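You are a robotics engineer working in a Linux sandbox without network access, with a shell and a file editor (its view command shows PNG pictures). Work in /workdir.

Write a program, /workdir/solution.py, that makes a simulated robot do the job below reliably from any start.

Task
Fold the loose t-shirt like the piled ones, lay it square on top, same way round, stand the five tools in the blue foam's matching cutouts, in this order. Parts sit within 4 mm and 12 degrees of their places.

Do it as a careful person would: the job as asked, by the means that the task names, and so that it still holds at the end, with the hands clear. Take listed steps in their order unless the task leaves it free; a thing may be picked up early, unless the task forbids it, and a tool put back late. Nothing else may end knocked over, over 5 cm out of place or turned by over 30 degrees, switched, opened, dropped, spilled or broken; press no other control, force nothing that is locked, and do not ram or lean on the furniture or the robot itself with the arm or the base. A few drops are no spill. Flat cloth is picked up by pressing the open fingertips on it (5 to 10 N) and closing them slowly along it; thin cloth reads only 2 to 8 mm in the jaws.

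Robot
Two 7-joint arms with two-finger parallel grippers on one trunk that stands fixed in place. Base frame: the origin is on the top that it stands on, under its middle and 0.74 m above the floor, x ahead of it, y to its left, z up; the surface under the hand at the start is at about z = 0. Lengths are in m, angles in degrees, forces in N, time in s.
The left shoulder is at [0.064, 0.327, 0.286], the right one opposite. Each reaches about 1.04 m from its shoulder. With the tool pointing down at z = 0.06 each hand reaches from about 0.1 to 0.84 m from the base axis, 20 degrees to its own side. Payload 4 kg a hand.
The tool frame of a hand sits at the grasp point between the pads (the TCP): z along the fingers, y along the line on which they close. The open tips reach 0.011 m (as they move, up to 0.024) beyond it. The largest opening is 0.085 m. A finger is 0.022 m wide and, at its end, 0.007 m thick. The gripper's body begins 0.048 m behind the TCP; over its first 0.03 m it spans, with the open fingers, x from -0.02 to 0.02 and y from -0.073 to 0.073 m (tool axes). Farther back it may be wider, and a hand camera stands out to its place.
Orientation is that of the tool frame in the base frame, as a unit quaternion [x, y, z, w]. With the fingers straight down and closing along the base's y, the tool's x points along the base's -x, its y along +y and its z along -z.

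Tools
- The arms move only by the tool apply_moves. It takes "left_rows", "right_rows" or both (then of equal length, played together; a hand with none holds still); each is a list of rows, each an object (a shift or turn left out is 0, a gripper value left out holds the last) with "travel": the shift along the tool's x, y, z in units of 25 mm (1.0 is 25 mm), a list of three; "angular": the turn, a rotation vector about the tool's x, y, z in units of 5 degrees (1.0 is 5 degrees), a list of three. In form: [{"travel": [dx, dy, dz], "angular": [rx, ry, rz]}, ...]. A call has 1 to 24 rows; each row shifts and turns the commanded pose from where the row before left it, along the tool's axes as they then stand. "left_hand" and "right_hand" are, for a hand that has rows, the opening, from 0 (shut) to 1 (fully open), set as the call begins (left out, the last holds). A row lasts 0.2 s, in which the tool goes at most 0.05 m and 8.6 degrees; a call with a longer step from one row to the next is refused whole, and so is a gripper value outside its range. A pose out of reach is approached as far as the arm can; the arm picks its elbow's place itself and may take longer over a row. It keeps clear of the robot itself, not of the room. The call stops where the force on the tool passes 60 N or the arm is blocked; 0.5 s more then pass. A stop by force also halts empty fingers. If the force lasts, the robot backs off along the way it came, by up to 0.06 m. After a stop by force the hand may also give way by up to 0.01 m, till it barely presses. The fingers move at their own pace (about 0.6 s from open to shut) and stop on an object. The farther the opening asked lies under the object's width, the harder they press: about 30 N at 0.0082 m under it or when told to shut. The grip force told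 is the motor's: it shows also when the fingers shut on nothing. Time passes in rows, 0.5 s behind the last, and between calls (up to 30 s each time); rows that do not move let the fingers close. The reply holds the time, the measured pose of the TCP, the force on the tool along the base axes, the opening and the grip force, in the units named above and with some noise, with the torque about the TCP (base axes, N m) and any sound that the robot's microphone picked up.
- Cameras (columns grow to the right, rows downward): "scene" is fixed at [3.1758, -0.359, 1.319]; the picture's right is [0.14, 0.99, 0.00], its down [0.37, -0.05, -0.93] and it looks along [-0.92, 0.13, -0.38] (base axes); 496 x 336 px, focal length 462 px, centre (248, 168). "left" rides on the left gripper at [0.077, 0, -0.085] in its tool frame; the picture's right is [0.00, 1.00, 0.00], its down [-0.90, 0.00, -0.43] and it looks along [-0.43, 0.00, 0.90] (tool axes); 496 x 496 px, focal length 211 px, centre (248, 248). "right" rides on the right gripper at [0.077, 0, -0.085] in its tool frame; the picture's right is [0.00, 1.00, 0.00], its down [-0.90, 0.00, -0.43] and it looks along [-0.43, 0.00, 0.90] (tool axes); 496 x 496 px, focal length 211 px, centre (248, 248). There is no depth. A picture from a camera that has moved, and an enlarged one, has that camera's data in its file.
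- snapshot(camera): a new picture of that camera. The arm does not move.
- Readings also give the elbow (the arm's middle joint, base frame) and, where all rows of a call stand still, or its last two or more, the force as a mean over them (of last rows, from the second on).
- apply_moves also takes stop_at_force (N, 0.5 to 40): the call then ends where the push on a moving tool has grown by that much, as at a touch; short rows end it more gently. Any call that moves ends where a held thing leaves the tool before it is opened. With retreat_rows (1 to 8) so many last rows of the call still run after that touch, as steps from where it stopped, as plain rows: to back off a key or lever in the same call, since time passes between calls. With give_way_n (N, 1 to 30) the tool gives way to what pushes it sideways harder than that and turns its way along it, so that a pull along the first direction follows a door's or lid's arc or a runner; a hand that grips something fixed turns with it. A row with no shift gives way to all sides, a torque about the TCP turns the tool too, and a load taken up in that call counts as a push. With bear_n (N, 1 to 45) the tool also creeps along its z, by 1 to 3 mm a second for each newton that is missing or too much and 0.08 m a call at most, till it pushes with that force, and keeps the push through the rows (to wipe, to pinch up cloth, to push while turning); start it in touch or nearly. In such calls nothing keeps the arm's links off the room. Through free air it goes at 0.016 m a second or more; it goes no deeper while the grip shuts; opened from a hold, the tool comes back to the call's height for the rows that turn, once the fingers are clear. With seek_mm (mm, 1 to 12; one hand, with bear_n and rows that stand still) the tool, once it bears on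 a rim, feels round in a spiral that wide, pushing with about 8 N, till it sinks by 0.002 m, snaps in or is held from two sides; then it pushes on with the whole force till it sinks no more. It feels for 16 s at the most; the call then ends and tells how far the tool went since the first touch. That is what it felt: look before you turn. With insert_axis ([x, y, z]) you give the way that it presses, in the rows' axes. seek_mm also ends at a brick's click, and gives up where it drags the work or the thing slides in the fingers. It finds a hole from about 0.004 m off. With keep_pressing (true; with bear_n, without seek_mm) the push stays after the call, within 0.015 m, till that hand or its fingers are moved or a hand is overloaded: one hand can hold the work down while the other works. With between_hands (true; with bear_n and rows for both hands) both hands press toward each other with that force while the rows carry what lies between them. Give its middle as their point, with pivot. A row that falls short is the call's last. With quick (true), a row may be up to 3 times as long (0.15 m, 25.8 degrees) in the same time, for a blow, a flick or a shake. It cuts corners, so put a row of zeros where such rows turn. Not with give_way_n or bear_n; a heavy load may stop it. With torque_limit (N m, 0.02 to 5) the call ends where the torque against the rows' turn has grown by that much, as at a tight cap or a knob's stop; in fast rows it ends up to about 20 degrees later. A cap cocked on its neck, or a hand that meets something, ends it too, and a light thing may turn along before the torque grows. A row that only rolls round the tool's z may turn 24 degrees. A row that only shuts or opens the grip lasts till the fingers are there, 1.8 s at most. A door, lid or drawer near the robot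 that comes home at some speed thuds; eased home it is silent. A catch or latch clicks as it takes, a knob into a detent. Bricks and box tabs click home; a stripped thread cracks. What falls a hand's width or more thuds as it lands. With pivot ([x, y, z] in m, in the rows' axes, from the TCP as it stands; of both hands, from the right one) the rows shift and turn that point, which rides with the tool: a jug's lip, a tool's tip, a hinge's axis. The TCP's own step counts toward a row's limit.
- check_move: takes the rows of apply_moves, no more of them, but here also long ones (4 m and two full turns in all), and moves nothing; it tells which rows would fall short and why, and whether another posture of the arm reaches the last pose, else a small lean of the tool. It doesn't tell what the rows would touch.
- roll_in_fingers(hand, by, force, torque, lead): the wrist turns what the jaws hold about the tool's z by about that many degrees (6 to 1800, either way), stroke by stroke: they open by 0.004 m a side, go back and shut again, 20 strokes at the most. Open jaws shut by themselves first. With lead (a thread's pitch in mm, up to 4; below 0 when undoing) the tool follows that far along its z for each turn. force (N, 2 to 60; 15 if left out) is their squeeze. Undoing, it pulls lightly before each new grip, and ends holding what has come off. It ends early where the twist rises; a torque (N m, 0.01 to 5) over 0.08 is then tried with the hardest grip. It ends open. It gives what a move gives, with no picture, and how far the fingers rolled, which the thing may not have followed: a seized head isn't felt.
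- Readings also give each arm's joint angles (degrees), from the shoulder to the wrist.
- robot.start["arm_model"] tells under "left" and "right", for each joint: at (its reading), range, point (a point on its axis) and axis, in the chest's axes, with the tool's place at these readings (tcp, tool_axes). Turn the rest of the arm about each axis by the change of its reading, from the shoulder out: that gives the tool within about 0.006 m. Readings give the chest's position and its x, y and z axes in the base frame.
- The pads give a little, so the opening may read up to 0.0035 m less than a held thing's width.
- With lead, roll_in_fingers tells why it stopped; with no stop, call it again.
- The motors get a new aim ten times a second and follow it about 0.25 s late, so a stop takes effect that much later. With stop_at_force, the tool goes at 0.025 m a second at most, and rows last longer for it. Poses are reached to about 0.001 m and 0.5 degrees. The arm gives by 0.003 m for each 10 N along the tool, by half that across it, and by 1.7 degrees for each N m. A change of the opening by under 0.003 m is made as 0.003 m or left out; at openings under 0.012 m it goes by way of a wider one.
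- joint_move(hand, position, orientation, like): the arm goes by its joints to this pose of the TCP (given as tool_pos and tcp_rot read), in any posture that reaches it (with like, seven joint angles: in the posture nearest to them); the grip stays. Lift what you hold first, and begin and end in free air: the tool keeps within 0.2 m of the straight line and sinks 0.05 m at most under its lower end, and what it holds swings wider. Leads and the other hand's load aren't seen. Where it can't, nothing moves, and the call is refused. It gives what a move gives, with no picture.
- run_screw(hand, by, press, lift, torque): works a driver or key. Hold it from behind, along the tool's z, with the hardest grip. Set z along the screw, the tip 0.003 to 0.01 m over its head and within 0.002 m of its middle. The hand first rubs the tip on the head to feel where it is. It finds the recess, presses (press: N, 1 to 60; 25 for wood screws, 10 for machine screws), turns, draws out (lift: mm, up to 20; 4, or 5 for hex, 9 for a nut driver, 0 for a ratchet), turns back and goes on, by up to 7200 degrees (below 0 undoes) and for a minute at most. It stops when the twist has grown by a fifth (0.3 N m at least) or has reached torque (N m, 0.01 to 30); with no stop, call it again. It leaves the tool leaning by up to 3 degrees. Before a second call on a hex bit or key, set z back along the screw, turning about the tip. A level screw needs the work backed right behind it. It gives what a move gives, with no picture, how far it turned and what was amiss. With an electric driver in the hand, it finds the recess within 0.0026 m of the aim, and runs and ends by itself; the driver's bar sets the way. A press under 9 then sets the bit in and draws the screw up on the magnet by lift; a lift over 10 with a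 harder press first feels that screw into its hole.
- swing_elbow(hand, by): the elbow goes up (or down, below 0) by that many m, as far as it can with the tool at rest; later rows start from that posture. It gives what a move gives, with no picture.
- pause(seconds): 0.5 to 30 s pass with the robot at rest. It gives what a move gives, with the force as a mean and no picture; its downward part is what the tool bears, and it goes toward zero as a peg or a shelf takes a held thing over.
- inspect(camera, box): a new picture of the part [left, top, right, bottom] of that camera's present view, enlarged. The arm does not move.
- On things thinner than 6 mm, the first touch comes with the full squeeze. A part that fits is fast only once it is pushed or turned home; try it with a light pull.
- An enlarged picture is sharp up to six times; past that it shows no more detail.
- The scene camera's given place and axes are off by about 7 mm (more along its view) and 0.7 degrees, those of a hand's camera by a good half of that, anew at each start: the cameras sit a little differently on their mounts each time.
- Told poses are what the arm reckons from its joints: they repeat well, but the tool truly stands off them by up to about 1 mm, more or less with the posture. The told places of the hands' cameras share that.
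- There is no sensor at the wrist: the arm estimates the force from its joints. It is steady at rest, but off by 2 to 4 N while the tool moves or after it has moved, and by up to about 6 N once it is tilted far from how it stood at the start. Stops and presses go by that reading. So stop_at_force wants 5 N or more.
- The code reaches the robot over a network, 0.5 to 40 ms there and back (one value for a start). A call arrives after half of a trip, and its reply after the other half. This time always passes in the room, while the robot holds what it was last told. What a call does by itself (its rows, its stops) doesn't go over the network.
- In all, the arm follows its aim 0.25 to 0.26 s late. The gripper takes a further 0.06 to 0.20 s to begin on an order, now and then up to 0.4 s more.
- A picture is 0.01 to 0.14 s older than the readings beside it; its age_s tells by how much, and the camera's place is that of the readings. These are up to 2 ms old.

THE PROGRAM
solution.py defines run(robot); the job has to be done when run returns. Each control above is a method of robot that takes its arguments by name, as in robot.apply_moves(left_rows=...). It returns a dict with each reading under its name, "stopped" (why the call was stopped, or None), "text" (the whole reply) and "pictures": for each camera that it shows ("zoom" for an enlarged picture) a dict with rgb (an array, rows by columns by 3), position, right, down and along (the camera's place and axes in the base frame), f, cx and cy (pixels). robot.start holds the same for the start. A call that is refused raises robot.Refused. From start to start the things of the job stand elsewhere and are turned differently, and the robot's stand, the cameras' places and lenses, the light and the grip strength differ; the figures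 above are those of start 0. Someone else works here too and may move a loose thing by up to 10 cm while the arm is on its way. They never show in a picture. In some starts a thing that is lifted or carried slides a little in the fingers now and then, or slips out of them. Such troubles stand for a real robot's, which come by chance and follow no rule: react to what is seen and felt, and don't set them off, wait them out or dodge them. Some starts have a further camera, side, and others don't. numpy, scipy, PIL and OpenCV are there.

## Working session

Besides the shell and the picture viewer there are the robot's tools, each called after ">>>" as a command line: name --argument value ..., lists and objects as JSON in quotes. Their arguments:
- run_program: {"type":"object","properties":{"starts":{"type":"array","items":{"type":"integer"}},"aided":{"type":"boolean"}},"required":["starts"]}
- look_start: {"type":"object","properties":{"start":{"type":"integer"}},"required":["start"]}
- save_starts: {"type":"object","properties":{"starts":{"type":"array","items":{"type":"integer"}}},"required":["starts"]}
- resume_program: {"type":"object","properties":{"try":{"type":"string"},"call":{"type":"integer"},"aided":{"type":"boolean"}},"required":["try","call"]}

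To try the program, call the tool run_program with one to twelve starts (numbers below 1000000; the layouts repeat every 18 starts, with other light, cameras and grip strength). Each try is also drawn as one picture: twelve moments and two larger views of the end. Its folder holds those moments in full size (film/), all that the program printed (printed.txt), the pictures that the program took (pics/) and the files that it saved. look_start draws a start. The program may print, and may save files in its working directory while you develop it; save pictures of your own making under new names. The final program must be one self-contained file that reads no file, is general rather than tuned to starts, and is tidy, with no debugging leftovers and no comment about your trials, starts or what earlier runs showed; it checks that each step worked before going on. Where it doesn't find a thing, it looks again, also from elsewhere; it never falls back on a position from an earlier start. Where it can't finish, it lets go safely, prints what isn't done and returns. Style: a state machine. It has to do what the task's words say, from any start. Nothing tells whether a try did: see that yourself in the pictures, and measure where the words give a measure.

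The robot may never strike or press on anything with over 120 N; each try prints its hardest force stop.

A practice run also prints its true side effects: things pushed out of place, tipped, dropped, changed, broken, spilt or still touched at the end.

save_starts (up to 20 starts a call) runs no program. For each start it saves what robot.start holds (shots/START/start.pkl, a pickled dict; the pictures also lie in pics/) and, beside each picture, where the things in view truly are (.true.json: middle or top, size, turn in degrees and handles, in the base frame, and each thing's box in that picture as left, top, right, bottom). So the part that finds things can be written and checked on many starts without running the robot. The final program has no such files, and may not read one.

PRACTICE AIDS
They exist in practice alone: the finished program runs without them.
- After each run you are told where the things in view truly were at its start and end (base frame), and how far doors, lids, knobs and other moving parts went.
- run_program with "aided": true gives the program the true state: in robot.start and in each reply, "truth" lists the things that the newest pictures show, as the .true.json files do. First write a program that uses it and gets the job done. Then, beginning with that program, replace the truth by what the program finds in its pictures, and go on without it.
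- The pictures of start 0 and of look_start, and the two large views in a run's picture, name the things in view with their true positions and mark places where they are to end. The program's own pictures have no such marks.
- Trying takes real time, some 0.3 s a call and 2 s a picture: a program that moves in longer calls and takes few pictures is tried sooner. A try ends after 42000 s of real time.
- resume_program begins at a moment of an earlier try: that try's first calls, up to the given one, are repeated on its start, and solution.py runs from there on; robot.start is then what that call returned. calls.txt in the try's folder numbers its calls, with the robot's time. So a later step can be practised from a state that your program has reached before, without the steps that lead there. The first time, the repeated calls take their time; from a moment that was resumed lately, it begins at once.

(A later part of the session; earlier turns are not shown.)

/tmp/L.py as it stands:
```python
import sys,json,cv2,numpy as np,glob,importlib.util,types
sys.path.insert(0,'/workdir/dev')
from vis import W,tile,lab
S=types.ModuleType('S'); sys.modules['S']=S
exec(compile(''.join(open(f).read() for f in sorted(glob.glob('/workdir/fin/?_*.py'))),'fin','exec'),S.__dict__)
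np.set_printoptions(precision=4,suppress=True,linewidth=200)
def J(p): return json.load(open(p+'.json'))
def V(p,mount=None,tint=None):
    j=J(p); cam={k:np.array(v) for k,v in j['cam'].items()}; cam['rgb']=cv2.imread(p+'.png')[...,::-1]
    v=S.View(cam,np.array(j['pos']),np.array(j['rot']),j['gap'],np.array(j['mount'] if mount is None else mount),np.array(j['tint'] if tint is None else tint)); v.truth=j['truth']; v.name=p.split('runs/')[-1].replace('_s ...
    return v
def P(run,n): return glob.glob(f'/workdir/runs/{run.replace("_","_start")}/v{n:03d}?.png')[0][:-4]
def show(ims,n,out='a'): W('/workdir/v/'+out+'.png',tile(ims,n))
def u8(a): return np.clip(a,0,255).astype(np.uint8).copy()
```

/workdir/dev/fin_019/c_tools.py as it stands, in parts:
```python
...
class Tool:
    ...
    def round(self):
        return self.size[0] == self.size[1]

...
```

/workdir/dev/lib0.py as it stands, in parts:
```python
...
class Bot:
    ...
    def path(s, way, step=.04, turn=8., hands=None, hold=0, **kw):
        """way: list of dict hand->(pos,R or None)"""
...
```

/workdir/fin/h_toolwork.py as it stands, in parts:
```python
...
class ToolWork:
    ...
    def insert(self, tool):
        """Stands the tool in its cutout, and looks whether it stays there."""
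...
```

>>> run_program --starts '[9,1,4,13,1010,1013,1014,1018,1019,1020,1024,1025]' --aided true

```text
start 9: the program ran to its end; ended at 1126 s after 755 calls; force stops 0; side effects: none; picture: runs/020_start9/film.png
truly, at the start (base frame, m): crew t-shirt middle [0.355, 0.238, 0.014], its own corners (two of the hem, then the upper outer ends) [[0.583, 0.068, 0.002], [0.564, 0.44, 0.002], [0.23, 0.498, 0.009], [0.264, 0.02, 0.002]], the middle of its top edge [0.214, 0.239, 0.002], 43% lying open; earplug jar middle [0.466, -0.135, 0.029], turned -81.0 degrees; pocket tape middle [0.436, 0.02, 0.017], turned 53.0 degrees; pocket level middle [0.556, -0.048, 0.017], turned 32.0 degrees; lockout padlock middle [0.437, 0.489, 0.038], turned -10.0 degrees; penlight middle [0.566, 0.612, 0.036], turned -45.0 degrees; tool foam middle [0.31, -0.105, 0.011], turned 90.0 degrees
truly, at the end (base frame, m): crew t-shirt middle [0.292, 0.754, 0.052], its own corners (two of the hem, then the upper outer ends) [[0.176, 0.668, 0.042], [0.206, 0.747, 0.044], [0.254, 0.689, 0.04], [0.311, 0.681, 0.06]], the middle of its top edge [0.113, 0.742, 0.041], 28% lying open; earplug jar middle [0.278, -0.161, 0.037], turned -67.0 degrees; pocket tape middle [0.28, -0.06, 0.025], turned 90.0 degrees; pocket level middle [0.356, -0.07, 0.025], turned 90.0 degrees; lockout padlock middle [0.357, -0.164, 0.046], turned -90.0 degrees; penlight middle [0.423, 0.167, 0.014], turned 173.0 degrees; folded crew t-shirt middle [0.27, 0.752, 0.029], turned 98.0 degrees; folded crew t-shirt middle [0.26, 0.744, 0.009], turned 96.0 degrees; tool foam middle [0.311, -0.106, 0.011], turned 90.0 degrees
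park_tools: the padlock has slipped out
stand_tools: stopped in row 6 (right hand): the held thing left the tool; the commanded pose is now the measured one
stand_tools: the jar is not in the fingers
stand_tools: stopped in row 6 (left hand): the held thing left the tool; the commanded pose is now the measured one
stand_tools: stopped in row 20 (left hand): the held thing left the tool; the commanded pose is now the measured one
stand_tools: the jar does not go into its cutout
stand_tools: the penlight is not in view
stand_tools: stopped in row 6 (right hand): the held thing left the tool; the commanded pose is now the measured one
stand_tools: the penlight is not in view
stand_tools: the penlight is not in view
stand_tools: the penlight is not in view
Not done: standing all tools in the foam

start 1: the program ran to its end; ended at 958 s after 589 calls; force stops 0; side effects: none; picture: runs/020_start1/film.png
truly, at the start (base frame, m): crew t-shirt middle [0.29, 0.254, 0.014], its own corners (two of the hem, then the upper outer ends) [[0.511, 0.074, 0.002], [0.508, 0.447, 0.002], [0.176, 0.519, 0.009], [0.19, 0.04, 0.002]], the middle of its top edge [0.15, 0.26, 0.002], 43% lying open; earplug jar middle [0.517, 0.015, 0.029], turned 106.0 degrees; pocket tape middle [0.437, -0.173, 0.017], turned -29.0 degrees; pocket level middle [0.53, -0.127, 0.017], turned 63.0 degrees; lockout padlock middle [0.52, 0.694, 0.038], turned 84.0 degrees; penlight middle [0.449, 0.565, 0.036], turned -87.0 degrees; tool foam middle [0.31, -0.105, 0.011], turned 90.0 degrees; folded crew t-shirt middle [0.184, 0.75, 0.029], turned 107.0 degrees; folded crew t-shirt middle [0.18, 0.757, 0.009], turned 105.0 degrees
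truly, at the end (base frame, m): crew t-shirt middle [0.198, 0.753, 0.053], its own corners (two of the hem, then the upper outer ends) [[0.15, 0.681, 0.063], [0.067, 0.759, 0.041], [0.18, 0.71, 0.044], [0.226, 0.71, 0.059]], the middle of its top edge [0.044, 0.704, 0.041], 27% lying open; earplug jar middle [0.277, -0.161, 0.037], turned 23.0 degrees; pocket tape middle [0.281, -0.06, 0.025], turned 91.0 degrees; pocket level middle [0.358, -0.07, 0.025], turned 90.0 degrees; lockout padlock middle [0.357, -0.167, 0.046], turned 90.0 degrees; penlight middle [0.318, -0.117, 0.044], turned -128.0 degrees; folded crew t-shirt middle [0.183, 0.748, 0.029], turned 108.0 degrees; folded crew t-shirt middle [0.175, 0.751, 0.009], turned 106.0 degrees; tool foam middle [0.311, -0.106, 0.011], turned 90.0 degrees
park_tools: stopped in row 20 (right hand): the held thing left the tool; the commanded pose is now the measured one
park_tools: the jar has not stayed where it was put
stand_tools: the jar has slipped out
stand_tools: stopped in row 4 (left hand): the held thing left the tool; the commanded pose is now the measured one
stand_tools: the padlock is not in the fingers
Done.

start 4: the program ran to its end; ended at 814 s after 491 calls; force stops 0; side effects: none; picture: runs/020_start4/film.png
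truly, at the start (base frame, m): crew t-shirt middle [0.334, 0.236, 0.014], its own corners (two of the hem, then the upper outer ends) [[0.556, 0.059, 0.002], [0.55, 0.432, 0.002], [0.218, 0.501, 0.009], [0.237, 0.022, 0.002]], the middle of its top edge [0.194, 0.242, 0.002], 43% lying open; earplug jar middle [0.51, -0.178, 0.029], turned -92.0 degrees; pocket tape middle [0.521, 0.01, 0.017], turned 177.0 degrees; pocket level middle [0.471, -0.103, 0.017], turned 10.0 degrees; lockout padlock middle [0.549, 0.55, 0.038], turned -110.0 degrees; penlight middle [0.516, 0.757, 0.036], turned -87.0 degrees; tool foam middle [0.31, -0.105, 0.011], turned 90.0 degrees; folded crew t-shirt middle [0.25, 0.735, 0.029], turned 78.0 degrees; folded crew t-shirt middle [0.248, 0.741, 0.009], turned 75.0 degrees
truly, at the end (base frame, m): crew t-shirt middle [0.262, 0.721, 0.051], its own corners (two of the hem, then the upper outer ends) [[0.169, 0.63, 0.044], [0.153, 0.795, 0.041], [0.198, 0.691, 0.04], [0.247, 0.744, 0.055]], the middle of its top edge [0.088, 0.766, 0.041], 29% lying open; earplug jar middle [0.277, -0.16, 0.037], turned -71.0 degrees; pocket tape middle [0.279, -0.061, 0.025], turned -89.0 degrees; pocket level middle [0.356, -0.068, 0.025], turned 91.0 degrees; lockout padlock middle [0.356, -0.165, 0.046], turned 91.0 degrees; penlight middle [0.318, -0.116, 0.044], turned 104.0 degrees; folded crew t-shirt middle [0.246, 0.734, 0.029], turned 76.0 degrees; folded crew t-shirt middle [0.24, 0.739, 0.009], turned 75.0 degrees; tool foam middle [0.311, -0.105, 0.011], turned 91.0 degrees
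Done.

start 13: the program ran to its end; ended at 872 s after 567 calls; force stops 0; side effects: none; picture: runs/020_start13/film.png
truly, at the start (base frame, m): crew t-shirt middle [0.321, 0.264, 0.014], its own corners (two of the hem, then the upper outer ends) [[0.545, 0.089, 0.002], [0.534, 0.462, 0.002], [0.201, 0.527, 0.009], [0.228, 0.047, 0.002]], the middle of its top edge [0.18, 0.267, 0.002], 43% lying open; earplug jar middle [0.526, -0.016, 0.029], turned -36.0 degrees; pocket tape middle [0.434, -0.145, 0.017], turned -72.0 degrees; pocket level middle [0.463, -0.017, 0.017], turned 82.0 degrees; lockout padlock middle [0.478, 0.505, 0.038], turned 67.0 degrees; penlight middle [0.552, 0.534, 0.036], turned 32.0 degrees; tool foam middle [0.31, -0.105, 0.011], turned 90.0 degrees
truly, at the end (base frame, m): crew t-shirt middle [0.215, 0.732, 0.05], its own corners (two of the hem, then the upper outer ends) [[0.078, 0.662, 0.041], [0.098, 0.727, 0.041], [0.174, 0.67, 0.04], [0.188, 0.729, 0.059]], the middle of its top edge [0.038, 0.698, 0.042], 29% lying open; earplug jar middle [0.275, -0.162, 0.037], turned -40.0 degrees; pocket tape middle [0.279, -0.061, 0.025], turned -90.0 degrees; pocket level middle [0.357, -0.071, 0.025], turned 90.0 degrees; lockout padlock middle [0.357, -0.166, 0.046], turned 90.0 degrees; penlight middle [0.319, -0.117, 0.044], turned -46.0 degrees; folded crew t-shirt middle [0.196, 0.726, 0.029], turned 103.0 degrees; folded crew t-shirt middle [0.187, 0.723, 0.009], turned 101.0 degrees; tool foam middle [0.311, -0.106, 0.011], turned 90.0 degrees
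stand_tools: the level does not go into its cutout
stand_tools: the fingers came down on something at the jar
Done.

start 1010: the program ran to its end; ended at 802 s after 502 calls; force stops 0; side effects: none; picture: runs/020_start1010/film.png
truly, at the start (base frame, m): crew t-shirt middle [0.338, 0.243, 0.014], its own corners (two of the hem, then the upper outer ends) [[0.576, 0.086, 0.002], [0.536, 0.457, 0.002], [0.199, 0.496, 0.009], [0.261, 0.02, 0.002]], the middle of its top edge [0.198, 0.236, 0.002], 42% lying open; earplug jar middle [0.432, 0.041, 0.029], turned -61.0 degrees; pocket tape middle [0.505, -0.123, 0.017], turned -89.0 degrees; pocket level middle [0.526, -0.241, 0.017], turned 159.0 degrees; lockout padlock middle [0.531, 0.742, 0.038], turned 140.0 degrees; penlight middle [0.559, 0.681, 0.036], turned -115.0 degrees; tool foam middle [0.31, -0.105, 0.011], turned 90.0 degrees; folded crew t-shirt middle [0.283, 0.768, 0.029], turned 89.0 degrees; folded crew t-shirt middle [0.277, 0.778, 0.009], turned 86.0 degrees
truly, at the end (base frame, m): crew t-shirt middle [0.3, 0.764, 0.049], its own corners (two of the hem, then the upper outer ends) [[0.157, 0.708, 0.046], [0.167, 0.813, 0.041], [0.263, 0.732, 0.043], [0.24, 0.81, 0.053]], the middle of its top edge [0.124, 0.765, 0.041], 29% lying open; earplug jar middle [0.275, -0.159, 0.037], turned -119.0 degrees; pocket tape middle [0.279, -0.06, 0.025], turned -90.0 degrees; pocket level middle [0.355, -0.069, 0.025], turned -90.0 degrees; lockout padlock middle [0.354, -0.165, 0.046], turned 89.0 degrees; penlight middle [0.319, -0.117, 0.044], turned -161.0 degrees; folded crew t-shirt middle [0.283, 0.764, 0.029], turned 89.0 degrees; folded crew t-shirt middle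 [0.271, 0.768, 0.009], turned 87.0 degrees; tool foam middle [0.31, -0.105, 0.011], turned 90.0 degrees
Done.

start 1013: the program ran to its end; ended at 944 s after 580 calls; force stops 0; side effects: none; picture: runs/020_start1013/film.png
truly, at the start (base frame, m): crew t-shirt middle [0.321, 0.264, 0.014], its own corners (two of the hem, then the upper outer ends) [[0.545, 0.089, 0.002], [0.534, 0.462, 0.002], [0.201, 0.527, 0.009], [0.228, 0.046, 0.002]], the middle of its top edge [0.18, 0.267, 0.002], 43% lying open; earplug jar middle [0.509, 0.046, 0.029], turned 165.0 degrees; pocket tape middle [0.434, -0.096, 0.017], turned 10.0 degrees; pocket level middle [0.535, -0.142, 0.017], turned -92.0 degrees; lockout padlock middle [0.512, 0.694, 0.038], turned 173.0 degrees; penlight middle [0.485, 0.744, 0.036], turned 33.0 degrees; folded crew t-shirt middle [0.194, 0.744, 0.029], turned 90.0 degrees; folded crew t-shirt middle [0.188, 0.752, 0.009], turned 87.0 degrees; tool foam middle [0.31, -0.105, 0.011], turned 90.0 degrees
truly, at the end (base frame, m): crew t-shirt middle [0.21, 0.732, 0.053], its own corners (two of the hem, then the upper outer ends) [[0.092, 0.692, 0.045], [0.1, 0.796, 0.041], [0.151, 0.738, 0.049], [0.212, 0.695, 0.057]], the middle of its top edge [0.04, 0.745, 0.041], 28% lying open; earplug jar middle [0.273, -0.162, 0.037], turned 113.0 degrees; pocket tape middle [0.278, -0.06, 0.025], turned 90.0 degrees; pocket level middle [0.355, -0.071, 0.025], turned 89.0 degrees; lockout padlock middle [0.354, -0.168, 0.046], turned 90.0 degrees; penlight middle [0.317, -0.118, 0.044], turned -55.0 degrees; folded crew t-shirt middle [0.191, 0.735, 0.029], turned 87.0 degrees; folded crew t-shirt middle [0.18,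 0.746, 0.009], turned 86.0 degrees; tool foam middle [0.309, -0.106, 0.011], turned 89.0 degrees
park_tools: stopped in row 16 (right hand): the held thing left the tool; the commanded pose is now the measured one
park_tools: a hand fell short of its way
stand_tools: stopped in row 12 (right hand): the held thing left the tool; the commanded pose is now the measured one
stand_tools: the penlight does not go into its cutout
Done.

start 1014: the program ran to its end; ended at 862 s after 530 calls; force stops 0; side effects: none; picture: runs/020_start1014/film.png
truly, at the start (base frame, m): crew t-shirt middle [0.312, 0.27, 0.014], its own corners (two of the hem, then the upper outer ends) [[0.533, 0.091, 0.002], [0.529, 0.463, 0.002], [0.197, 0.535, 0.009], [0.213, 0.056, 0.002]], the middle of its top edge [0.171, 0.276, 0.002], 43% lying open; earplug jar middle [0.503, 0.014, 0.029], turned 85.0 degrees; pocket tape middle [0.472, -0.237, 0.017], turned -17.0 degrees; pocket level middle [0.507, -0.106, 0.017], turned -113.0 degrees; lockout padlock middle [0.527, 0.767, 0.038], turned 115.0 degrees; penlight middle [0.504, 0.633, 0.036], turned 178.0 degrees; tool foam middle [0.31, -0.105, 0.011], turned 90.0 degrees
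truly, at the end (base frame, m): crew t-shirt middle [0.26, 0.748, 0.051], its own corners (two of the hem, then the upper outer ends) [[0.145, 0.707, 0.049], [0.141, 0.797, 0.041], [0.201, 0.749, 0.04], [0.206, 0.788, 0.06]], the middle of its top edge [0.095, 0.758, 0.041], 28% lying open; earplug jar middle [0.274, -0.161, 0.037], turned 84.0 degrees; pocket tape middle [0.277, -0.06, 0.025], turned 90.0 degrees; pocket level middle [0.354, -0.07, 0.025], turned -90.0 degrees; lockout padlock middle [0.354, -0.167, 0.046], turned -91.0 degrees; penlight middle [0.317, -0.118, 0.044], turned 142.0 degrees; folded crew t-shirt middle [0.246, 0.749, 0.029], turned 85.0 degrees; tool foam middle [0.309, -0.106, 0.011], turned 90.0 degrees
stand_tools: the tape is not in the fingers
stand_tools: the padlock does not go into its cutout
Done.

start 1018: the program ran to its end; ended at 785 s after 489 calls; force stops 0; side effects: none; picture: runs/020_start1018/film.png
truly, at the start (base frame, m): crew t-shirt middle [0.321, 0.264, 0.014], its own corners (two of the hem, then the upper outer ends) [[0.545, 0.089, 0.002], [0.534, 0.462, 0.002], [0.201, 0.527, 0.009], [0.228, 0.046, 0.002]], the middle of its top edge [0.18, 0.267, 0.002], 43% lying open; earplug jar middle [0.517, -0.093, 0.029], turned 143.0 degrees; pocket tape middle [0.397, -0.273, 0.017], turned 151.0 degrees; pocket level middle [0.489, 0.001, 0.017], turned -153.0 degrees; lockout padlock middle [0.515, 0.566, 0.038], turned -92.0 degrees; penlight middle [0.533, 0.641, 0.036], turned -175.0 degrees; tool foam middle [0.31, -0.105, 0.011], turned 90.0 degrees; folded crew t-shirt middle [0.253, 0.724, 0.029], turned 94.0 degrees; folded crew t-shirt middle [0.248, 0.728, 0.009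], turned 92.0 degrees
truly, at the end (base frame, m): crew t-shirt middle [0.266, 0.727, 0.051], its own corners (two of the hem, then the upper outer ends) [[0.191, 0.599, 0.049], [0.161, 0.712, 0.041], [0.227, 0.68, 0.04], [0.207, 0.757, 0.053]], the middle of its top edge [0.103, 0.719, 0.042], 27% lying open; earplug jar middle [0.277, -0.161, 0.037], turned 152.0 degrees; pocket tape middle [0.278, -0.061, 0.025], turned -90.0 degrees; pocket level middle [0.355, -0.072, 0.025], turned -90.0 degrees; lockout padlock middle [0.356, -0.166, 0.046], turned 89.0 degrees; penlight middle [0.319, -0.118, 0.044], turned 62.0 degrees; folded crew t-shirt middle [0.25, 0.725, 0.029], turned 93.0 degrees; folded crew t-shirt middle [0.239, 0.727, 0.009], turned 90.0 degrees; tool foam middle [0.31, -0.106, 0.011], turned 90.0 degrees
stand_tools: stopped in row 5 (right hand): the held thing left the tool; the commanded pose is now the measured one
Done.

start 1019: the program ran to its end; ended at 763 s after 468 calls; force stops 0; side effects: none; picture: runs/020_start1019/film.png
truly, at the start (base frame, m): crew t-shirt middle [0.332, 0.271, 0.014], its own corners (two of the hem, then the upper outer ends) [[0.554, 0.094, 0.002], [0.548, 0.467, 0.002], [0.215, 0.536, 0.009], [0.235, 0.057, 0.002]], the middle of its top edge [0.191, 0.277, 0.002], 42% lying open; earplug jar middle [0.452, 0.014, 0.029], turned 139.0 degrees; pocket tape middle [0.448, -0.255, 0.017], turned 42.0 degrees; pocket level middle [0.506, -0.135, 0.017], turned -53.0 degrees; lockout padlock middle [0.549, 0.599, 0.038], turned 113.0 degrees; penlight middle [0.548, 0.783, 0.036], turned 36.0 degrees; tool foam middle [0.31, -0.105, 0.011], turned 90.0 degrees; folded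 crew t-shirt middle [0.301, 0.759, 0.029], turned 96.0 degrees; folded crew t-shirt middle [0.296, 0.761, 0.009], turned 93.0 degrees
truly, at the end (base frame, m): crew t-shirt middle [0.324, 0.753, 0.051], its own corners (two of the hem, then the upper outer ends) [[0.198, 0.705, 0.05], [0.194, 0.77, 0.04], [0.273, 0.701, 0.042], [0.351, 0.67, 0.05]], the middle of its top edge [0.147, 0.749, 0.042], 29% lying open; earplug jar middle [0.275, -0.159, 0.037], turned 138.0 degrees; pocket tape middle [0.278, -0.058, 0.025], turned 90.0 degrees; pocket level middle [0.355, -0.069, 0.025], turned 89.0 degrees; lockout padlock middle [0.354, -0.164, 0.046], turned -90.0 degrees; penlight middle [0.316, -0.117, 0.044], turned -17.0 degrees; folded crew t-shirt middle [0.306, 0.757, 0.029], turned 95.0 degrees; tool foam middle [0.31, -0.105, 0.011], turned 90.0 degrees
Done.

start 1020: the program ran to its end; ended at 747 s after 460 calls; force stops 0; side effects: none; picture: runs/020_start1020/film.png
truly, at the start (base frame, m): crew t-shirt middle [0.321, 0.264, 0.014], its own corners (two of the hem, then the upper outer ends) [[0.545, 0.089, 0.002], [0.534, 0.462, 0.002], [0.201, 0.527, 0.009], [0.228, 0.046, 0.002]], the middle of its top edge [0.18, 0.267, 0.002], 43% lying open; earplug jar middle [0.525, -0.104, 0.029], turned -5.0 degrees; pocket tape middle [0.464, -0.256, 0.017], turned -128.0 degrees; pocket level middle [0.519, -0.001, 0.017], turned 126.0 degrees; lockout padlock middle [0.538, 0.781, 0.038], turned -79.0 degrees; penlight middle [0.541, 0.595, 0.036], turned -167.0 degrees; tool foam middle [0.31, -0.105, 0.011], turned 90.0 degrees; folded crew t-shirt middle [0.237, 0.742, 0.029], turned 95.0 degrees; folded crew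 t-shirt middle [0.232, 0.744, 0.009], turned 92.0 degrees
truly, at the end (base frame, m): crew t-shirt middle [0.26, 0.74, 0.052], its own corners (two of the hem, then the upper outer ends) [[0.125, 0.667, 0.041], [0.146, 0.742, 0.041], [0.191, 0.735, 0.041], [0.275, 0.655, 0.048]], the middle of its top edge [0.08, 0.734, 0.042], 28% lying open; earplug jar middle [0.276, -0.16, 0.037], turned 8.0 degrees; pocket tape middle [0.277, -0.06, 0.025], turned -90.0 degrees; pocket level middle [0.354, -0.069, 0.032], turned -91.0 degrees; lockout padlock middle [0.355, -0.166, 0.046], turned 91.0 degrees; penlight middle [0.317, -0.119, 0.044], turned 155.0 degrees; folded crew t-shirt middle [0.24, 0.738, 0.029], turned 94.0 degrees; folded crew t-shirt middle [0.23, 0.737, 0.009], turned 92.0 degrees; tool foam middle [0.309, -0.105, 0.011], turned 90.0 degrees
Done.

start 1024: the program ran to its end; ended at 773 s after 470 calls; force stops 0; side effects: none; picture: runs/020_start1024/film.png
truly, at the start (base frame, m): crew t-shirt middle [0.351, 0.252, 0.014], its own corners (two of the hem, then the upper outer ends) [[0.584, 0.09, 0.002], [0.554, 0.461, 0.002], [0.218, 0.509, 0.009], [0.267, 0.032, 0.002]], the middle of its top edge [0.21, 0.248, 0.002], 43% lying open; earplug jar middle [0.455, -0.073, 0.029], turned 69.0 degrees; pocket tape middle [0.448, -0.221, 0.017], turned -55.0 degrees; pocket level middle [0.543, -0.119, 0.017], turned -142.0 degrees; lockout padlock middle [0.528, 0.726, 0.038], turned -74.0 degrees; penlight middle [0.546, 0.612, 0.036], turned -75.0 degrees; tool foam middle [0.31, -0.105, 0.011], turned 90.0 degrees; folded crew t-shirt middle [0.284, 0.709, 0.029], turned 90.0 degrees
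truly, at the end (base frame, m): crew t-shirt middle [0.287, 0.708, 0.052], its own corners (two of the hem, then the upper outer ends) [[0.19, 0.602, 0.045], [0.166, 0.702, 0.04], [0.244, 0.659, 0.04], [0.234, 0.747, 0.054]], the middle of its top edge [0.124, 0.708, 0.042], 27% lying open; earplug jar middle [0.275, -0.159, 0.037], turned 75.0 degrees; pocket tape middle [0.278, -0.059, 0.025], turned 89.0 degrees; pocket level middle [0.356, -0.069, 0.025], turned -90.0 degrees; lockout padlock middle [0.354, -0.164, 0.046], turned 91.0 degrees; penlight middle [0.318, -0.117, 0.044], turned -116.0 degrees; folded crew t-shirt middle [0.275, 0.707, 0.029], turned 91.0 degrees; tool foam middle [0.311, -0.105, 0.011], turned 90.0 degrees
Done.

start 1025: the program ran to its end; ended at 756 s after 455 calls; force stops 0; side effects: none; picture: runs/020_start1025/film.png
truly, at the start (base frame, m): crew t-shirt middle [0.321, 0.264, 0.014], its own corners (two of the hem, then the upper outer ends) [[0.545, 0.089, 0.002], [0.534, 0.462, 0.002], [0.201, 0.527, 0.009], [0.228, 0.046, 0.002]], the middle of its top edge [0.18, 0.267, 0.002], 43% lying open; earplug jar middle [0.468, 0.031, 0.029], turned -89.0 degrees; pocket tape middle [0.461, -0.163, 0.017], turned -81.0 degrees; pocket level middle [0.544, -0.154, 0.017], turned 110.0 degrees; lockout padlock middle [0.463, 0.497, 0.038], turned 55.0 degrees; penlight middle [0.547, 0.591, 0.036], turned 157.0 degrees; tool foam middle [0.31, -0.105, 0.011], turned 90.0 degrees
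truly, at the end (base frame, m): earplug jar middle [0.277, -0.162, 0.037], turned -113.0 degrees; pocket tape middle [0.28, -0.061, 0.025], turned -90.0 degrees; pocket level middle [0.358, -0.071, 0.025], turned 90.0 degrees; lockout padlock middle [0.358, -0.165, 0.046], turned -90.0 degrees; penlight middle [0.319, -0.117, 0.044], turned 121.0 degrees; tool foam middle [0.312, -0.105, 0.011], turned 90.0 degrees
Done.
```

```bash
cd /workdir; awk '/STATE stand_tools/{f=1} f' runs/020_start1020/log.txt | cut -c1-230 | head -40; grep -n "MOVED\|level" runs/020_start1020/log.txt | cut -c1-200
```

```text
STATE stand_tools call 313
[314] apply t=537.3 real=6496  | r [ 0.2987 -0.3583  0.1398] f-7 g85.2 F[-1.4, -0.9, 0.9] gf0.1 q[ 10   3  18 134  -1  42   2] 
   spot level v316 (array([ 0.319, -0.361,  0.017]), 'q', np.float64(0.87), 'stands') ('err', array([-1., -0.,  0.]), np.float64(0.2), 'tilt', 0)
[317] apply t=541.0 real=6507  | r [ 0.2716 -0.1412  0.2002] f42 g85.2 F[-2.1, -0.6, -1.5] gf0.0 q[ 34   3  -7 120   0  56   1] 
   foam [ 0.3085 -0.1061  0.    ] 89.6 {'tape': array([ 0.2771, -0.061 ]), 'level': array([ 0.3538, -0.0714]), 'jar': array([ 0.2743, -0.1607]), 'padlock': array([ 0.3529, -0.1662]), 'penlight': array([ 0.3165, -0.1181])} ([0.309,
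[321] apply t=543.7 real=6516  | r [ 0.2998 -0.3591  0.1411] f-7 g85.2 F[-0.9, -0.4, -0.6] gf0.1 q[  8   4  16 134  -1  43   2] 
   spot level v323 (array([ 0.319, -0.361,  0.017]), 'q', np.float64(0.87), 'stands') ('err', array([-1.,  0.,  0.]), np.float64(0.3), 'tilt', 0)
[324] apply t=546.5 real=6525  | r [ 0.3187 -0.3597  0.0468] f-7 g32.1 F[-1.9, -1.9, -0.4] gf0.1 q[  3  24  13 135 -11  27  12] 
[325] apply t=548.3 real=6529 {'stop_at_force': 8} | r [ 0.3171 -0.3605  0.0195] f-7 g32.1 F[0.1, -1.2, -1.2] gf0.1 q[  1  29  10 136 -13  21  14] 
[326] apply t=549.4 real=6532  | r [ 0.3171 -0.3603  0.0195] f-7 g18.0 F[0.1, -0.5, -2.5] gf23.5 q[  0  29   9 136 -13  21  14] 
[327] apply t=552.9 real=6544  | r [ 0.354  -0.0726  0.0573] f90 g18.0 F[-1.8, -1.5, -0.7] gf23.8 q[ 37  33 -10 111  14  41  34] 
   foam moved? v328 False
[329] apply t=553.8 real=6549  | r [ 0.3538 -0.0727  0.0578] f89 g18.0 F[-1.5, -0.5, -0.2] gf24.0 q[ 37  33 -10 111  13  41  34] 
[330] apply t=556.5 real=6558 {'stop_at_force': 7} | r [ 0.3544 -0.0725  0.0332] f89 g18.0 F[-0.8, -2.1, -0.7] gf23.6 q[ 37  36  -9 112  14  37  32] stopped in row 11 (right hand): the force on the tool changed by as much as was a
   touch 0.0141
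   foam moved? v331 False
[332] apply t=557.5 real=6563  | r [ 0.3532 -0.0721  0.0328] f89 g32.1 F[-0.8, -1.6, -1.8] gf0.1 q[ 38  36  -9 112  15  37  32] 
[333] apply t=559.0 real=6568  | r [ 0.3549 -0.0679  0.1514] f90 g32.1 F[-0.7, -1.9, -2.7] gf0.0 q[ 30  22 -15 107   7  52  41] 
[334] apply t=560.2 real=6570  | r [ 0.3536 -0.0914  0.1392] f89 g85.2 F[-0.5, -1.0, -0.5] gf0.0 q[ 28  21 -15 111   7  49  43] 
   spot level v336 (array([ 0.354 , -0.0734,  0.025 ]), 'q', np.float64(0.8), 'stands') ('err', array([-0. , -4.4, -7. ]), np.float64(0.6), 'tilt', 9)
[337] apply t=564.6 real=6583  | r [ 0.5115 -0.3597  0.1387] f-4 g85.2 F[-1.2, -1.0, 0.6] gf0.1 q[ 4 28 12 98 -7 55  7] 
   spot tape v339 (array([ 0.5304, -0.3608,  0.017 ]), 'q', np.float64(0.79), 'stands') ('err', array([-0.6, -0.8,  0. ]), np.float64(0.3), 'tilt', 0)
[340] apply t=568.4 real=6595  | r [ 0.2716 -0.1392  0.1979] f42 g85.2 F[-1.6, -2.0, -2.9] gf0.1 q[ 33   3 -10 120   1  56  -2] 
   foam [ 0.3087 -0.1056  0.    ] 89.6 {'tape': array([ 0.2773, -0.0605]), 'jar': array([ 0.2744, -0.1603]), 'padlock': array([ 0.3531, -0.1658]), 'penlight': array([ 0.3167, -0.1176]), 'level': array([ 0.354, -0.071])} ([0.309, -
[344] apply t=571.8 real=6606  | r [ 0.5086 -0.3597  0.1389] f-3 g85.2 F[-0.9, -2.5, -1.1] gf0.1 q[ 5 28 14 98 -8 55  9] 
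   spot tape v346 (array([ 0.5307, -0.3606,  0.017 ]), 'q', np.float64(0.8), 'stands') ('err', array([-0.3, -0.6,  0. ]), np.float64(-0.2), 'tilt', 0)
[347] apply t=574.9 real=6617  | r [ 0.5318 -0.3614  0.0467] f-3 g64.5 F[-3.6, -0.8, 0.9] gf0.1 q[  4  39  12 100 -11  42  10] 
[348] apply t=576.8 real=6622 {'stop_at_force': 8} | r [ 0.5301 -0.3603  0.0158] f-3 g64.5 F[-1.0, 1.0, -0.3] gf0.0 q[  4  42  11 101 -11  38  11] 
[349] apply t=578.4 real=6627  | r [ 0.5304 -0.3604  0.0158] f-3 g50.1 F[-1.1, 0.1, 0.1] gf23.6 q[  4  42  11 101 -12  38  11] 
[350] apply t=583.0 real=6645  | r [ 0.2766 -0.0604  0.0766] f90 g50.1 F[-2.7, -1.6, -2.9] gf23.8 q[ 40  25 -15 122  11  34  28] 
   foam moved? v351 False
[352] apply t=583.9 real=6650  | r [ 0.2781 -0.0606  0.0772] f90 g50.1 F[-2.3, -1.8, -2.3] gf23.9 q[ 39  25 -15 122  11  34  28] 
[353] apply t=587.6 real=6664 {'stop_at_force': 7} | r [ 0.2775 -0.0609  0.0235] f90 g50.1 F[-0.8, -2.1, 0.9] gf23.6 q[ 43  32 -11 124  15  25  25] stopped in row 16 (right hand): the force on the tool changed by as much as was as
   touch 0.0075
   foam moved? v354 False
[355] apply t=588.9 real=6669  | r [ 0.2775 -0.0609  0.0235] f90 g64.5 F[-0.8, -2.3, 0.9] gf0.1 q[ 43  32 -11 124  15  25  25] 
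[356] apply t=591.0 real=6674  | r [ 0.2769 -0.0605  0.1489] f90 g64.5 F[-1.2, -1.1, -0.9] gf0.0 q[ 36  17 -18 116   7  49  32] 
[357] apply t=592.2 real=6677  | r [ 0.2775 -0.0806  0.1405] f90 g85.2 F[-1.7, -0.2, 0.3] gf0.0 q[ 34  16 -18 119   7  46  34] 
   spot tape v359 (array([ 0.2769, -0.0601,  0.025 ]), 'q', np.float64(0.86), 'stands') ('err', array([-0.1, -0.1,  0. ]), np.float64(0.5), 'tilt', 0)
[360] apply t=596.5 real=6690  | r [ 0.3987 -0.3601  0.1389] f-6 g85.2 F[-2.9, 0.0, -2.5] gf0.1 q[  4  16  12 118  -5  46   5] 
10:   foam [ 0.3104 -0.1013  0.    ] -90.0 {'tape': array([ 0.279 , -0.0573]), 'level': array([ 0.3542, -0.0669]), 'jar': array([ 0.2772, -0.1553]), 'padlock': array([ 0.3544, -0.1601]), 'penlight': a
20:   foam [ 0.3144 -0.1045  0.    ] -89.8 {'tape': array([ 0.2825, -0.0601]), 'level': array([ 0.3589, -0.0695]), 'jar': array([ 0.2807, -0.1593]), 'padlock': array([ 0.3591, -0.1643]), 'penlight': a
29:   foam [ 0.3093 -0.1054  0.    ] -90.0 {'tape': array([ 0.2775, -0.0606]), 'level': array([ 0.3544, -0.0704]), 'jar': array([ 0.2755, -0.1603]), 'padlock': array([ 0.3541, -0.1654]), 'penlight': a
34:   spot level v055 (array([ 0.5191, -0.0012,  0.017 ]), 'q', np.float64(0.87), 'stands') ('err', array([ 0.1, -0.2,  0. ]), np.float64(-0.3), 'tilt', 0)
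75:   spot level v101 (array([ 0.5185, -0.0012,  0.017 ]), 'q', np.float64(0.87), 'stands') ('err', array([-0.5, -0.2,  0. ]), np.float64(0.0), 'tilt', 0)
86:   spot level v112 (array([ 0.3188, -0.3608,  0.017 ]), 'q', np.float64(0.87), 'stands') ('err', array([-1.2,  0.2,  0. ]), np.float64(0.3), 'tilt', 0)
117:   foam [ 0.3095 -0.1054  0.    ] -90.0 {'tape': array([ 0.2777, -0.0606]), 'level': array([ 0.3545, -0.0706]), 'jar': array([ 0.2755, -0.1604]), 'padlock': array([ 0.3541, -0.1654]), 'penlight': 
119:   foam [ 0.3095 -0.1055  0.    ] 89.8 {'tape': array([ 0.2777, -0.0606]), 'level': array([ 0.3545, -0.0706]), 'jar': array([ 0.2755, -0.1605]), 'padlock': array([ 0.3541, -0.1658]), 'penlight': a
123:   MOVED tool foam [0.309, -0.105, 0.011] [0.116, -0.114, 0.011] 0
130:   foam [ 0.1147 -0.1146  0.    ] -90.0 {'tape': array([ 0.0829, -0.0698]), 'level': array([ 0.1595, -0.08  ]), 'jar': array([ 0.0806, -0.1698]), 'padlock': array([ 0.1595, -0.1748]), 'penlight': 
277:   foam [ 0.1147 -0.1146  0.    ] -90.0 {'tape': array([ 0.083 , -0.0696]), 'level': array([ 0.1597, -0.0798]), 'jar': array([ 0.0809, -0.1695]), 'padlock': array([ 0.1595, -0.1746]), 'penlight': 
281:   MOVED tool foam [0.114, -0.114, 0.011] [0.31, -0.106, 0.011] 0
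288:   foam [ 0.3085 -0.106   0.    ] 89.6 {'tape': array([ 0.277, -0.061]), 'level': array([ 0.3537, -0.0714]), 'jar': array([ 0.2742, -0.1606]), 'padlock': array([ 0.3529, -0.1662]), 'penlight': arr
291:   spot level v316 (array([ 0.319, -0.361,  0.017]), 'q', np.float64(0.87), 'stands') ('err', array([-1., -0.,  0.]), np.float64(0.2), 'tilt', 0)
293:   foam [ 0.3085 -0.1061  0.    ] 89.6 {'tape': array([ 0.2771, -0.061 ]), 'level': array([ 0.3538, -0.0714]), 'jar': array([ 0.2743, -0.1607]), 'padlock': array([ 0.3529, -0.1662]), 'penlight': a
295:   spot level v323 (array([ 0.319, -0.361,  0.017]), 'q', np.float64(0.87), 'stands') ('err', array([-1.,  0.,  0.]), np.float64(0.3), 'tilt', 0)
308:   spot level v336 (array([ 0.354 , -0.0734,  0.025 ]), 'q', np.float64(0.8), 'stands') ('err', array([-0. , -4.4, -7. ]), np.float64(0.6), 'tilt', 9)
312:   foam [ 0.3087 -0.1056  0.    ] 89.6 {'tape': array([ 0.2773, -0.0605]), 'jar': array([ 0.2744, -0.1603]), 'padlock': array([ 0.3531, -0.1658]), 'penlight': array([ 0.3167, -0.1176]), 'level': a
331:   foam [ 0.3087 -0.1056  0.    ] 89.8 {'jar': array([ 0.2746, -0.1604]), 'padlock': array([ 0.3532, -0.1657]), 'penlight': array([ 0.3167, -0.1176]), 'tape': array([ 0.2771, -0.0607]), 'level': a
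352:   foam [ 0.3095 -0.1062  0.    ] -90.0 {'tape': array([ 0.2778, -0.0614]), 'padlock': array([ 0.3543, -0.166 ]), 'penlight': array([ 0.3176, -0.1182]), 'jar': array([ 0.2756, -0.1611]), 'level': 
378:   foam [ 0.3095 -0.1066  0.    ] -90.0 {'padlock': array([ 0.3543, -0.1664]), 'tape': array([ 0.2778, -0.0618]), 'penlight': array([ 0.3176, -0.1186]), 'jar': array([ 0.2756, -0.1615]), 'level': 
401:   spot level v446 (array([ 0.3539, -0.0732,  0.025 ]), 'q', np.float64(0.81), 'stands') ('err', array([-0.1, -4.2, -7. ]), np.float64(0.5), 'tilt', 9)
```

```bash
cd /workdir; awk '/TOPPLED/{f=1} f' runs/020_start9/log.txt | grep -v "^\[" | grep -v "foam" | cut -c1-200 | sed 's/np.float64//g; s/array//g' | head -90
```

```text
   TOPPLED penlight
STATE stand_tools call 320
   spot level v324 (([ 0.4204, -0.3597,  0.017 ]), 'q', (0.87), 'stands') ('err', ([0.4, 0.3, 0. ]), (0.1), 'tilt', 0)
   spot level v331 (([ 0.4205, -0.36  ,  0.017 ]), 'q', (0.87), 'stands') ('err', ([0.5, 0. , 0. ]), (0.0), 'tilt', 0)
   touch 0.0081
   spot level v344 (([ 0.3569, -0.0707,  0.025 ]), 'q', (0.77), 'stands') ('err', ([ 0.9, -0.7,  0. ]), (-0.2), 'tilt', 0)
   spot tape v347 (([ 0.3198, -0.3604,  0.017 ]), 'q', (0.82), 'stands') ('err', ([-0.2, -0.4,  0. ]), (-0.5), 'tilt', 0)
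   spot tape v354 (([ 0.3197, -0.3605,  0.017 ]), 'q', (0.82), 'stands') ('err', ([-0.3, -0.5,  0. ]), (-0.9), 'tilt', 0)
SETBACK stand_tools stopped in row 6 (right hand): the held thing left the tool; the commanded pose is now the measured one
STATE stand_tools call 360
   spot jar v363 (([ 0.5311, -0.3604,  0.0285]), 'q', (0.9), 'stands') ('err', ([ 0.1, -0.4, -0.5]), (-62.7), 'tilt', 0)
   spot jar v370 (([ 0.5313, -0.3602,  0.0285]), 'q', (0.9), 'stands') ('err', ([ 0.3, -0.2, -0.5]), (-66.9), 'tilt', 0)
   MOVED earplug jar [0.531, -0.36, 0.029] [0.515, -0.278, 0.029] 0
SETBACK stand_tools the jar is not in the fingers
STATE stand_tools call 375
   spot penlight v379 (([0.5118, 0.5934, 0.0155]), 'q', (0.66), ([-1.,  0., -0.])) ('err', ([3.8, 4.4, 1.5]), (87.9), 'tilt', 94)
SETBACK stand_tools stopped in row 6 (left hand): the held thing left the tool; the commanded pose is now the measured one
   MOVED penlight [0.442, 0.16, 0.015] [0.428, 0.166, 0.014] 94
STATE stand_tools call 386
   spot padlock v390 (([0.5584, 0.9423, 0.038 ]), 'q', (0.78), 'stands') ('err', ([0.4, 0.3, 0. ]), (0.1), 'tilt', 0)
   spot padlock v399 (([0.5582, 0.9424, 0.038 ]), 'q', (0.79), 'stands') ('err', ([0.2, 0.4, 0. ]), (-0.1), 'tilt', 0)
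SETBACK stand_tools stopped in row 20 (left hand): the held thing left the tool; the commanded pose is now the measured one
STATE stand_tools call 406
   spot tape v411 None ('err', None, None, 'tilt', 0)
   spot tape v414 (([ 0.3141, -0.3691,  0.017 ]), 'q', (0.81), 'stands') ('err', ([-0.9, -1.1,  0. ]), (1.3), 'tilt', 0)
   spot tape v417 (([ 0.3145, -0.3687,  0.017 ]), 'q', (0.82), 'stands') ('err', ([-0.5, -0.7,  0. ]), (-0.4), 'tilt', 0)
   spot tape v424 (([ 0.3146, -0.3688,  0.017 ]), 'q', (0.82), 'stands') ('err', ([-0.4, -0.8,  0. ]), (0.3), 'tilt', 0)
   touch 0.0085
   spot tape v437 (([ 0.281 , -0.0602,  0.025 ]), 'q', (0.84), 'stands') ('err', ([ 1. , -0.2,  0. ]), (0.3), 'tilt', 0)
   spot jar v440 None ('err', None, None, 'tilt', 0)
   spot jar v443 (([ 0.5149, -0.2774,  0.0285]), 'q', (0.82), 'stands') ('err', ([-0.1,  0.6, -0.5]), (-67.9), 'tilt', 0)
   spot jar v446 (([ 0.5159, -0.2783,  0.0285]), 'q', (0.91), 'stands') ('err', ([ 0.9, -0.3, -0.5]), (-63.6), 'tilt', 0)
   spot jar v453 (([ 0.5159, -0.2781,  0.0285]), 'q', (0.91), 'stands') ('err', ([ 0.9, -0.1, -0.5]), (-65.8), 'tilt', 0)
   touch 0.0209
   touch 0.0208
   touch 0.0345
   touch 0.0347
SETBACK stand_tools the jar does not go into its cutout
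   touch 0.0132
STATE stand_tools call 478
   spot penlight v482 None ('err', None, None, 'tilt', 94)
   spot penlight v485 (([0.42  , 0.169 , 0.0155]), 'q', (0.65), ([-1.,  0.,  0.])) ('err', ([-3. ,  2. ,  1.5]), (77.1), 'tilt', 94)
   spot penlight v491 None ('err', None, None, 'tilt', 94)
   spot penlight v496 (([0.4195, 0.1643, 0.0155]), 'q', (0.63), ([-1.,  0.,  0.])) ('err', ([-3.5, -2.7,  1.5]), (79.4), 'tilt', 94)
   spot penlight v501 None ('err', None, None, 'tilt', 94)
   spot penlight v504 (([0.4211, 0.1671, 0.0155]), 'q', (0.65), ([-1.,  0., -0.])) ('err', ([-1.9,  0.1,  1.5]), (85.3), 'tilt', 94)
   spot penlight v507 None ('err', None, None, 'tilt', 94)
SETBACK stand_tools the penlight is not in view
STATE stand_tools call 529
   spot padlock v534 (([0.4994, 0.077 , 0.038 ]), 'q', (0.65), 'stands') ('err', ([ 1.4, -0. ,  0. ]), (0.7), 'tilt', 0)
   spot padlock v541 (([0.4989, 0.0769, 0.038 ]), 'q', (0.76), 'stands') ('err', ([ 0.9, -0.1,  0. ]), (0.3), 'tilt', 0)
SETBACK stand_tools stopped in row 6 (right hand): the held thing left the tool; the commanded pose is now the measured one
STATE stand_tools call 547
   spot jar v550 (([ 0.5277, -0.36  ,  0.0285]), 'q', (0.9), 'stands') ('err', ([ 0.7,  0. , -0.5]), (-66.6), 'tilt', 0)
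   spot jar v558 (([ 0.5278, -0.3601,  0.0285]), 'q', (0.9), 'stands') ('err', ([ 0.8, -0.1, -0.5]), (-63.7), 'tilt', 0)
   touch 0.0084
   spot jar v571 (([ 0.2789, -0.1617,  0.0365]), 'q', (0.94), 'stands') ('err', ([ 0.9,  0.3, -0.5]), (72.3), 'tilt', 0)
   spot penlight v574 None ('err', None, None, 'tilt', 94)
   spot penlight v577 (([0.4178, 0.1669, 0.0155]), 'q', (0.67), ([-1.,  0.,  0.])) ('err', ([-5.2, -0.1,  1.5]), (75.1), 'tilt', 94)
   spot penlight v583 None ('err', None, None, 'tilt', 94)
   spot penlight v588 (([0.4197, 0.1637, 0.0155]), 'q', (0.63), ([-1.,  0.,  0.])) ('err', ([-3.3, -3.3,  1.5]), (80.5), 'tilt', 94)
   spot penlight v593 None ('err', None, None, 'tilt', 94)
   spot penlight v596 (([0.4211, 0.1665, 0.0155]), 'q', (0.67), ([-1.,  0., -0.])) ('err', ([-1.9, -0.5,  1.5]), (85.2), 'tilt', 94)
   spot penlight v599 None ('err', None, None, 'tilt', 94)
SETBACK stand_tools the penlight is not in view
STATE stand_tools call 621
   spot padlock v625 None ('err', None, None, 'tilt', 0)
   spot padlock v628 (([0.4976, 0.067 , 0.038 ]), 'q', (0.76), 'stands') ('err', ([0.6, 1. , 0. ]), (-0.1), 'tilt', 0)
   spot padlock v631 (([0.4985, 0.0661, 0.038 ]), 'q', (0.76), 'stands') ('err', ([1.5, 0.1, 0. ]), (0.4), 'tilt', 0)
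   spot padlock v638 (([0.4985, 0.0661, 0.038 ]), 'q', (0.76), 'stands') ('err', ([1.5, 0.1, 0. ]), (0.5), 'tilt', 0)
   touch 0.0075
   spot padlock v651 (([ 0.358 , -0.1656,  0.046 ]), 'q', (0.66), 'stands') ('err', ([ 1. , -1.6,  0. ]), (0.6), 'tilt', 0)
   spot penlight v654 None ('err', None, None, 'tilt', 94)
   spot penlight v657 (([0.4207, 0.1684, 0.0155]), 'q', (0.65), ([-1.,  0.,  0.])) ('err', ([-2.3,  1.4,  1.5]), (80.0), 'tilt', 94)
   spot penlight v663 None ('err', None, None, 'tilt', 94)
   spot penlight v668 (([0.4181, 0.1604, 0.0155]), 'q', (0.64), ([-1.,  0.,  0.])) ('err', ([-4.9, -6.6,  1.5]), (77.8), 'tilt', 94)
   spot penlight v673 None ('err', None, None, 'tilt', 94)
   spot penlight v676 (([0.4207, 0.1659, 0.0155]), 'q', (0.66), ([-1.,  0., -0.])) ('err', ([-2.3, -1.1,  1.5]), (85.5), 'tilt', 94)
   spot penlight v679 None ('err', None, None, 'tilt', 94)
SETBACK stand_tools the penlight is not in view
STATE stand_tools call 701
   spot penlight v706 None ('err', None, None, 'tilt', 94)
   spot penlight v709 (([0.4204, 0.1691, 0.0155]), 'q', (0.63), ([-1.,  0.,  0.])) ('err', ([-2.6,  2.1,  1.5]), (77.2), 'tilt', 94)
   spot penlight v715 None ('err', None, None, 'tilt', 94)
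   spot penlight v720 (([0.4207, 0.1642, 0.0155]), 'q', (0.63), ([-1.,  0.,  0.])) ('err', ([-2.3, -2.8,  1.5]), (80.5), 'tilt', 94)
   spot penlight v725 None ('err', None, None, 'tilt', 94)
   spot penlight v728 (([0.4209, 0.1663, 0.0155]), 'q', (0.67), ([-1.,  0., -0.])) ('err', ([-2.1, -0.7,  1.5]), (86.0), 'tilt', 94)
   spot penlight v731 None ('err', None, None, 'tilt', 94)
SETBACK stand_tools the penlight is not in view
STATE retire call 753
```

```bash
cd /workdir; cat > /tmp/t5.py <<'E'
import sys; sys.path.insert(0,'/tmp')
from L import *
ims=[]
for n in (323,328,331,336):
    p=P('020_1020',n); j=J(p); print(n,j['pos'],np.round(j['rot'],3).tolist(),[{k:t[k] for k in t if k not in('box','name')} for t in j['truth'] if 'level' in t['name'] or 'foam' in t['name']])
    im=cv2.imread(p+'.png')[...,::-1]
    if n in (328,331): im=im[130:430,100:400]
    ims.append(cv2.resize(im,(560,560),interpolation=cv2.INTER_CUBIC))
show(ims,2)
E
python3 /tmp/t5.py
```

```text
323 [0.2999, -0.359, 0.1651] [[0.993, -0.116, -0.002], [-0.116, -0.993, -0.004], [-0.002, 0.004, -1.0]] [{'centre': [0.32, -0.361, 0.017], 'size': [0.09, 0.018, 0.034], 'yaw': 173.0, 'tilt': 0, 'foot_top_z': [0.0, 0.034]}, {'centre': [0.309, -0.106, 0.011], 'size': [0.19, 0.144, 0.022], 'yaw': 90.0, 'tilt': 0, 'foot_top_z': [0.0, 0.022]}]
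328 [0.354, -0.0705, 0.0812] [[0.007, 1.0, -0.002], [0.996, -0.007, -0.089], [-0.089, -0.001, -0.996]] [{'centre': [0.354, -0.07, 0.055], 'size': [0.09, 0.018, 0.034], 'yaw': -90.0, 'tilt': 0, 'foot_top_z': [0.038, 0.072]}, {'centre': [0.309, -0.106, 0.011], 'size': [0.19, 0.144, 0.022], 'yaw': 90.0, 'tilt': 0, 'foot_top_z': [0.0, 0.022]}]
331 [0.3544, -0.0706, 0.0571] [[0.013, 1.0, -0.002], [0.997, -0.013, -0.081], [-0.081, -0.001, -0.997]] [{'centre': [0.354, -0.069, 0.032], 'size': [0.09, 0.018, 0.034], 'yaw': -91.0, 'tilt': 9, 'foot_top_z': [0.008, 0.056]}, {'centre': [0.309, -0.105, 0.011], 'size': [0.19, 0.144, 0.022], 'yaw': 90.0, 'tilt': 0, 'foot_top_z': [0.0, 0.022]}]
336 [0.3536, -0.0913, 0.1632] [[0.014, 1.0, 0.001], [1.0, -0.014, -0.004], [-0.004, 0.001, -1.0]] [{'centre': [0.354, -0.069, 0.032], 'size': [0.09, 0.018, 0.034], 'yaw': -91.0, 'tilt': 9, 'foot_top_z': [0.008, 0.056]}, {'centre': [0.309, -0.105, 0.011], 'size': [0.19, 0.144, 0.022], 'yaw': 90.0, 'tilt': 0, 'foot_top_z': [0.0, 0.022]}]
```

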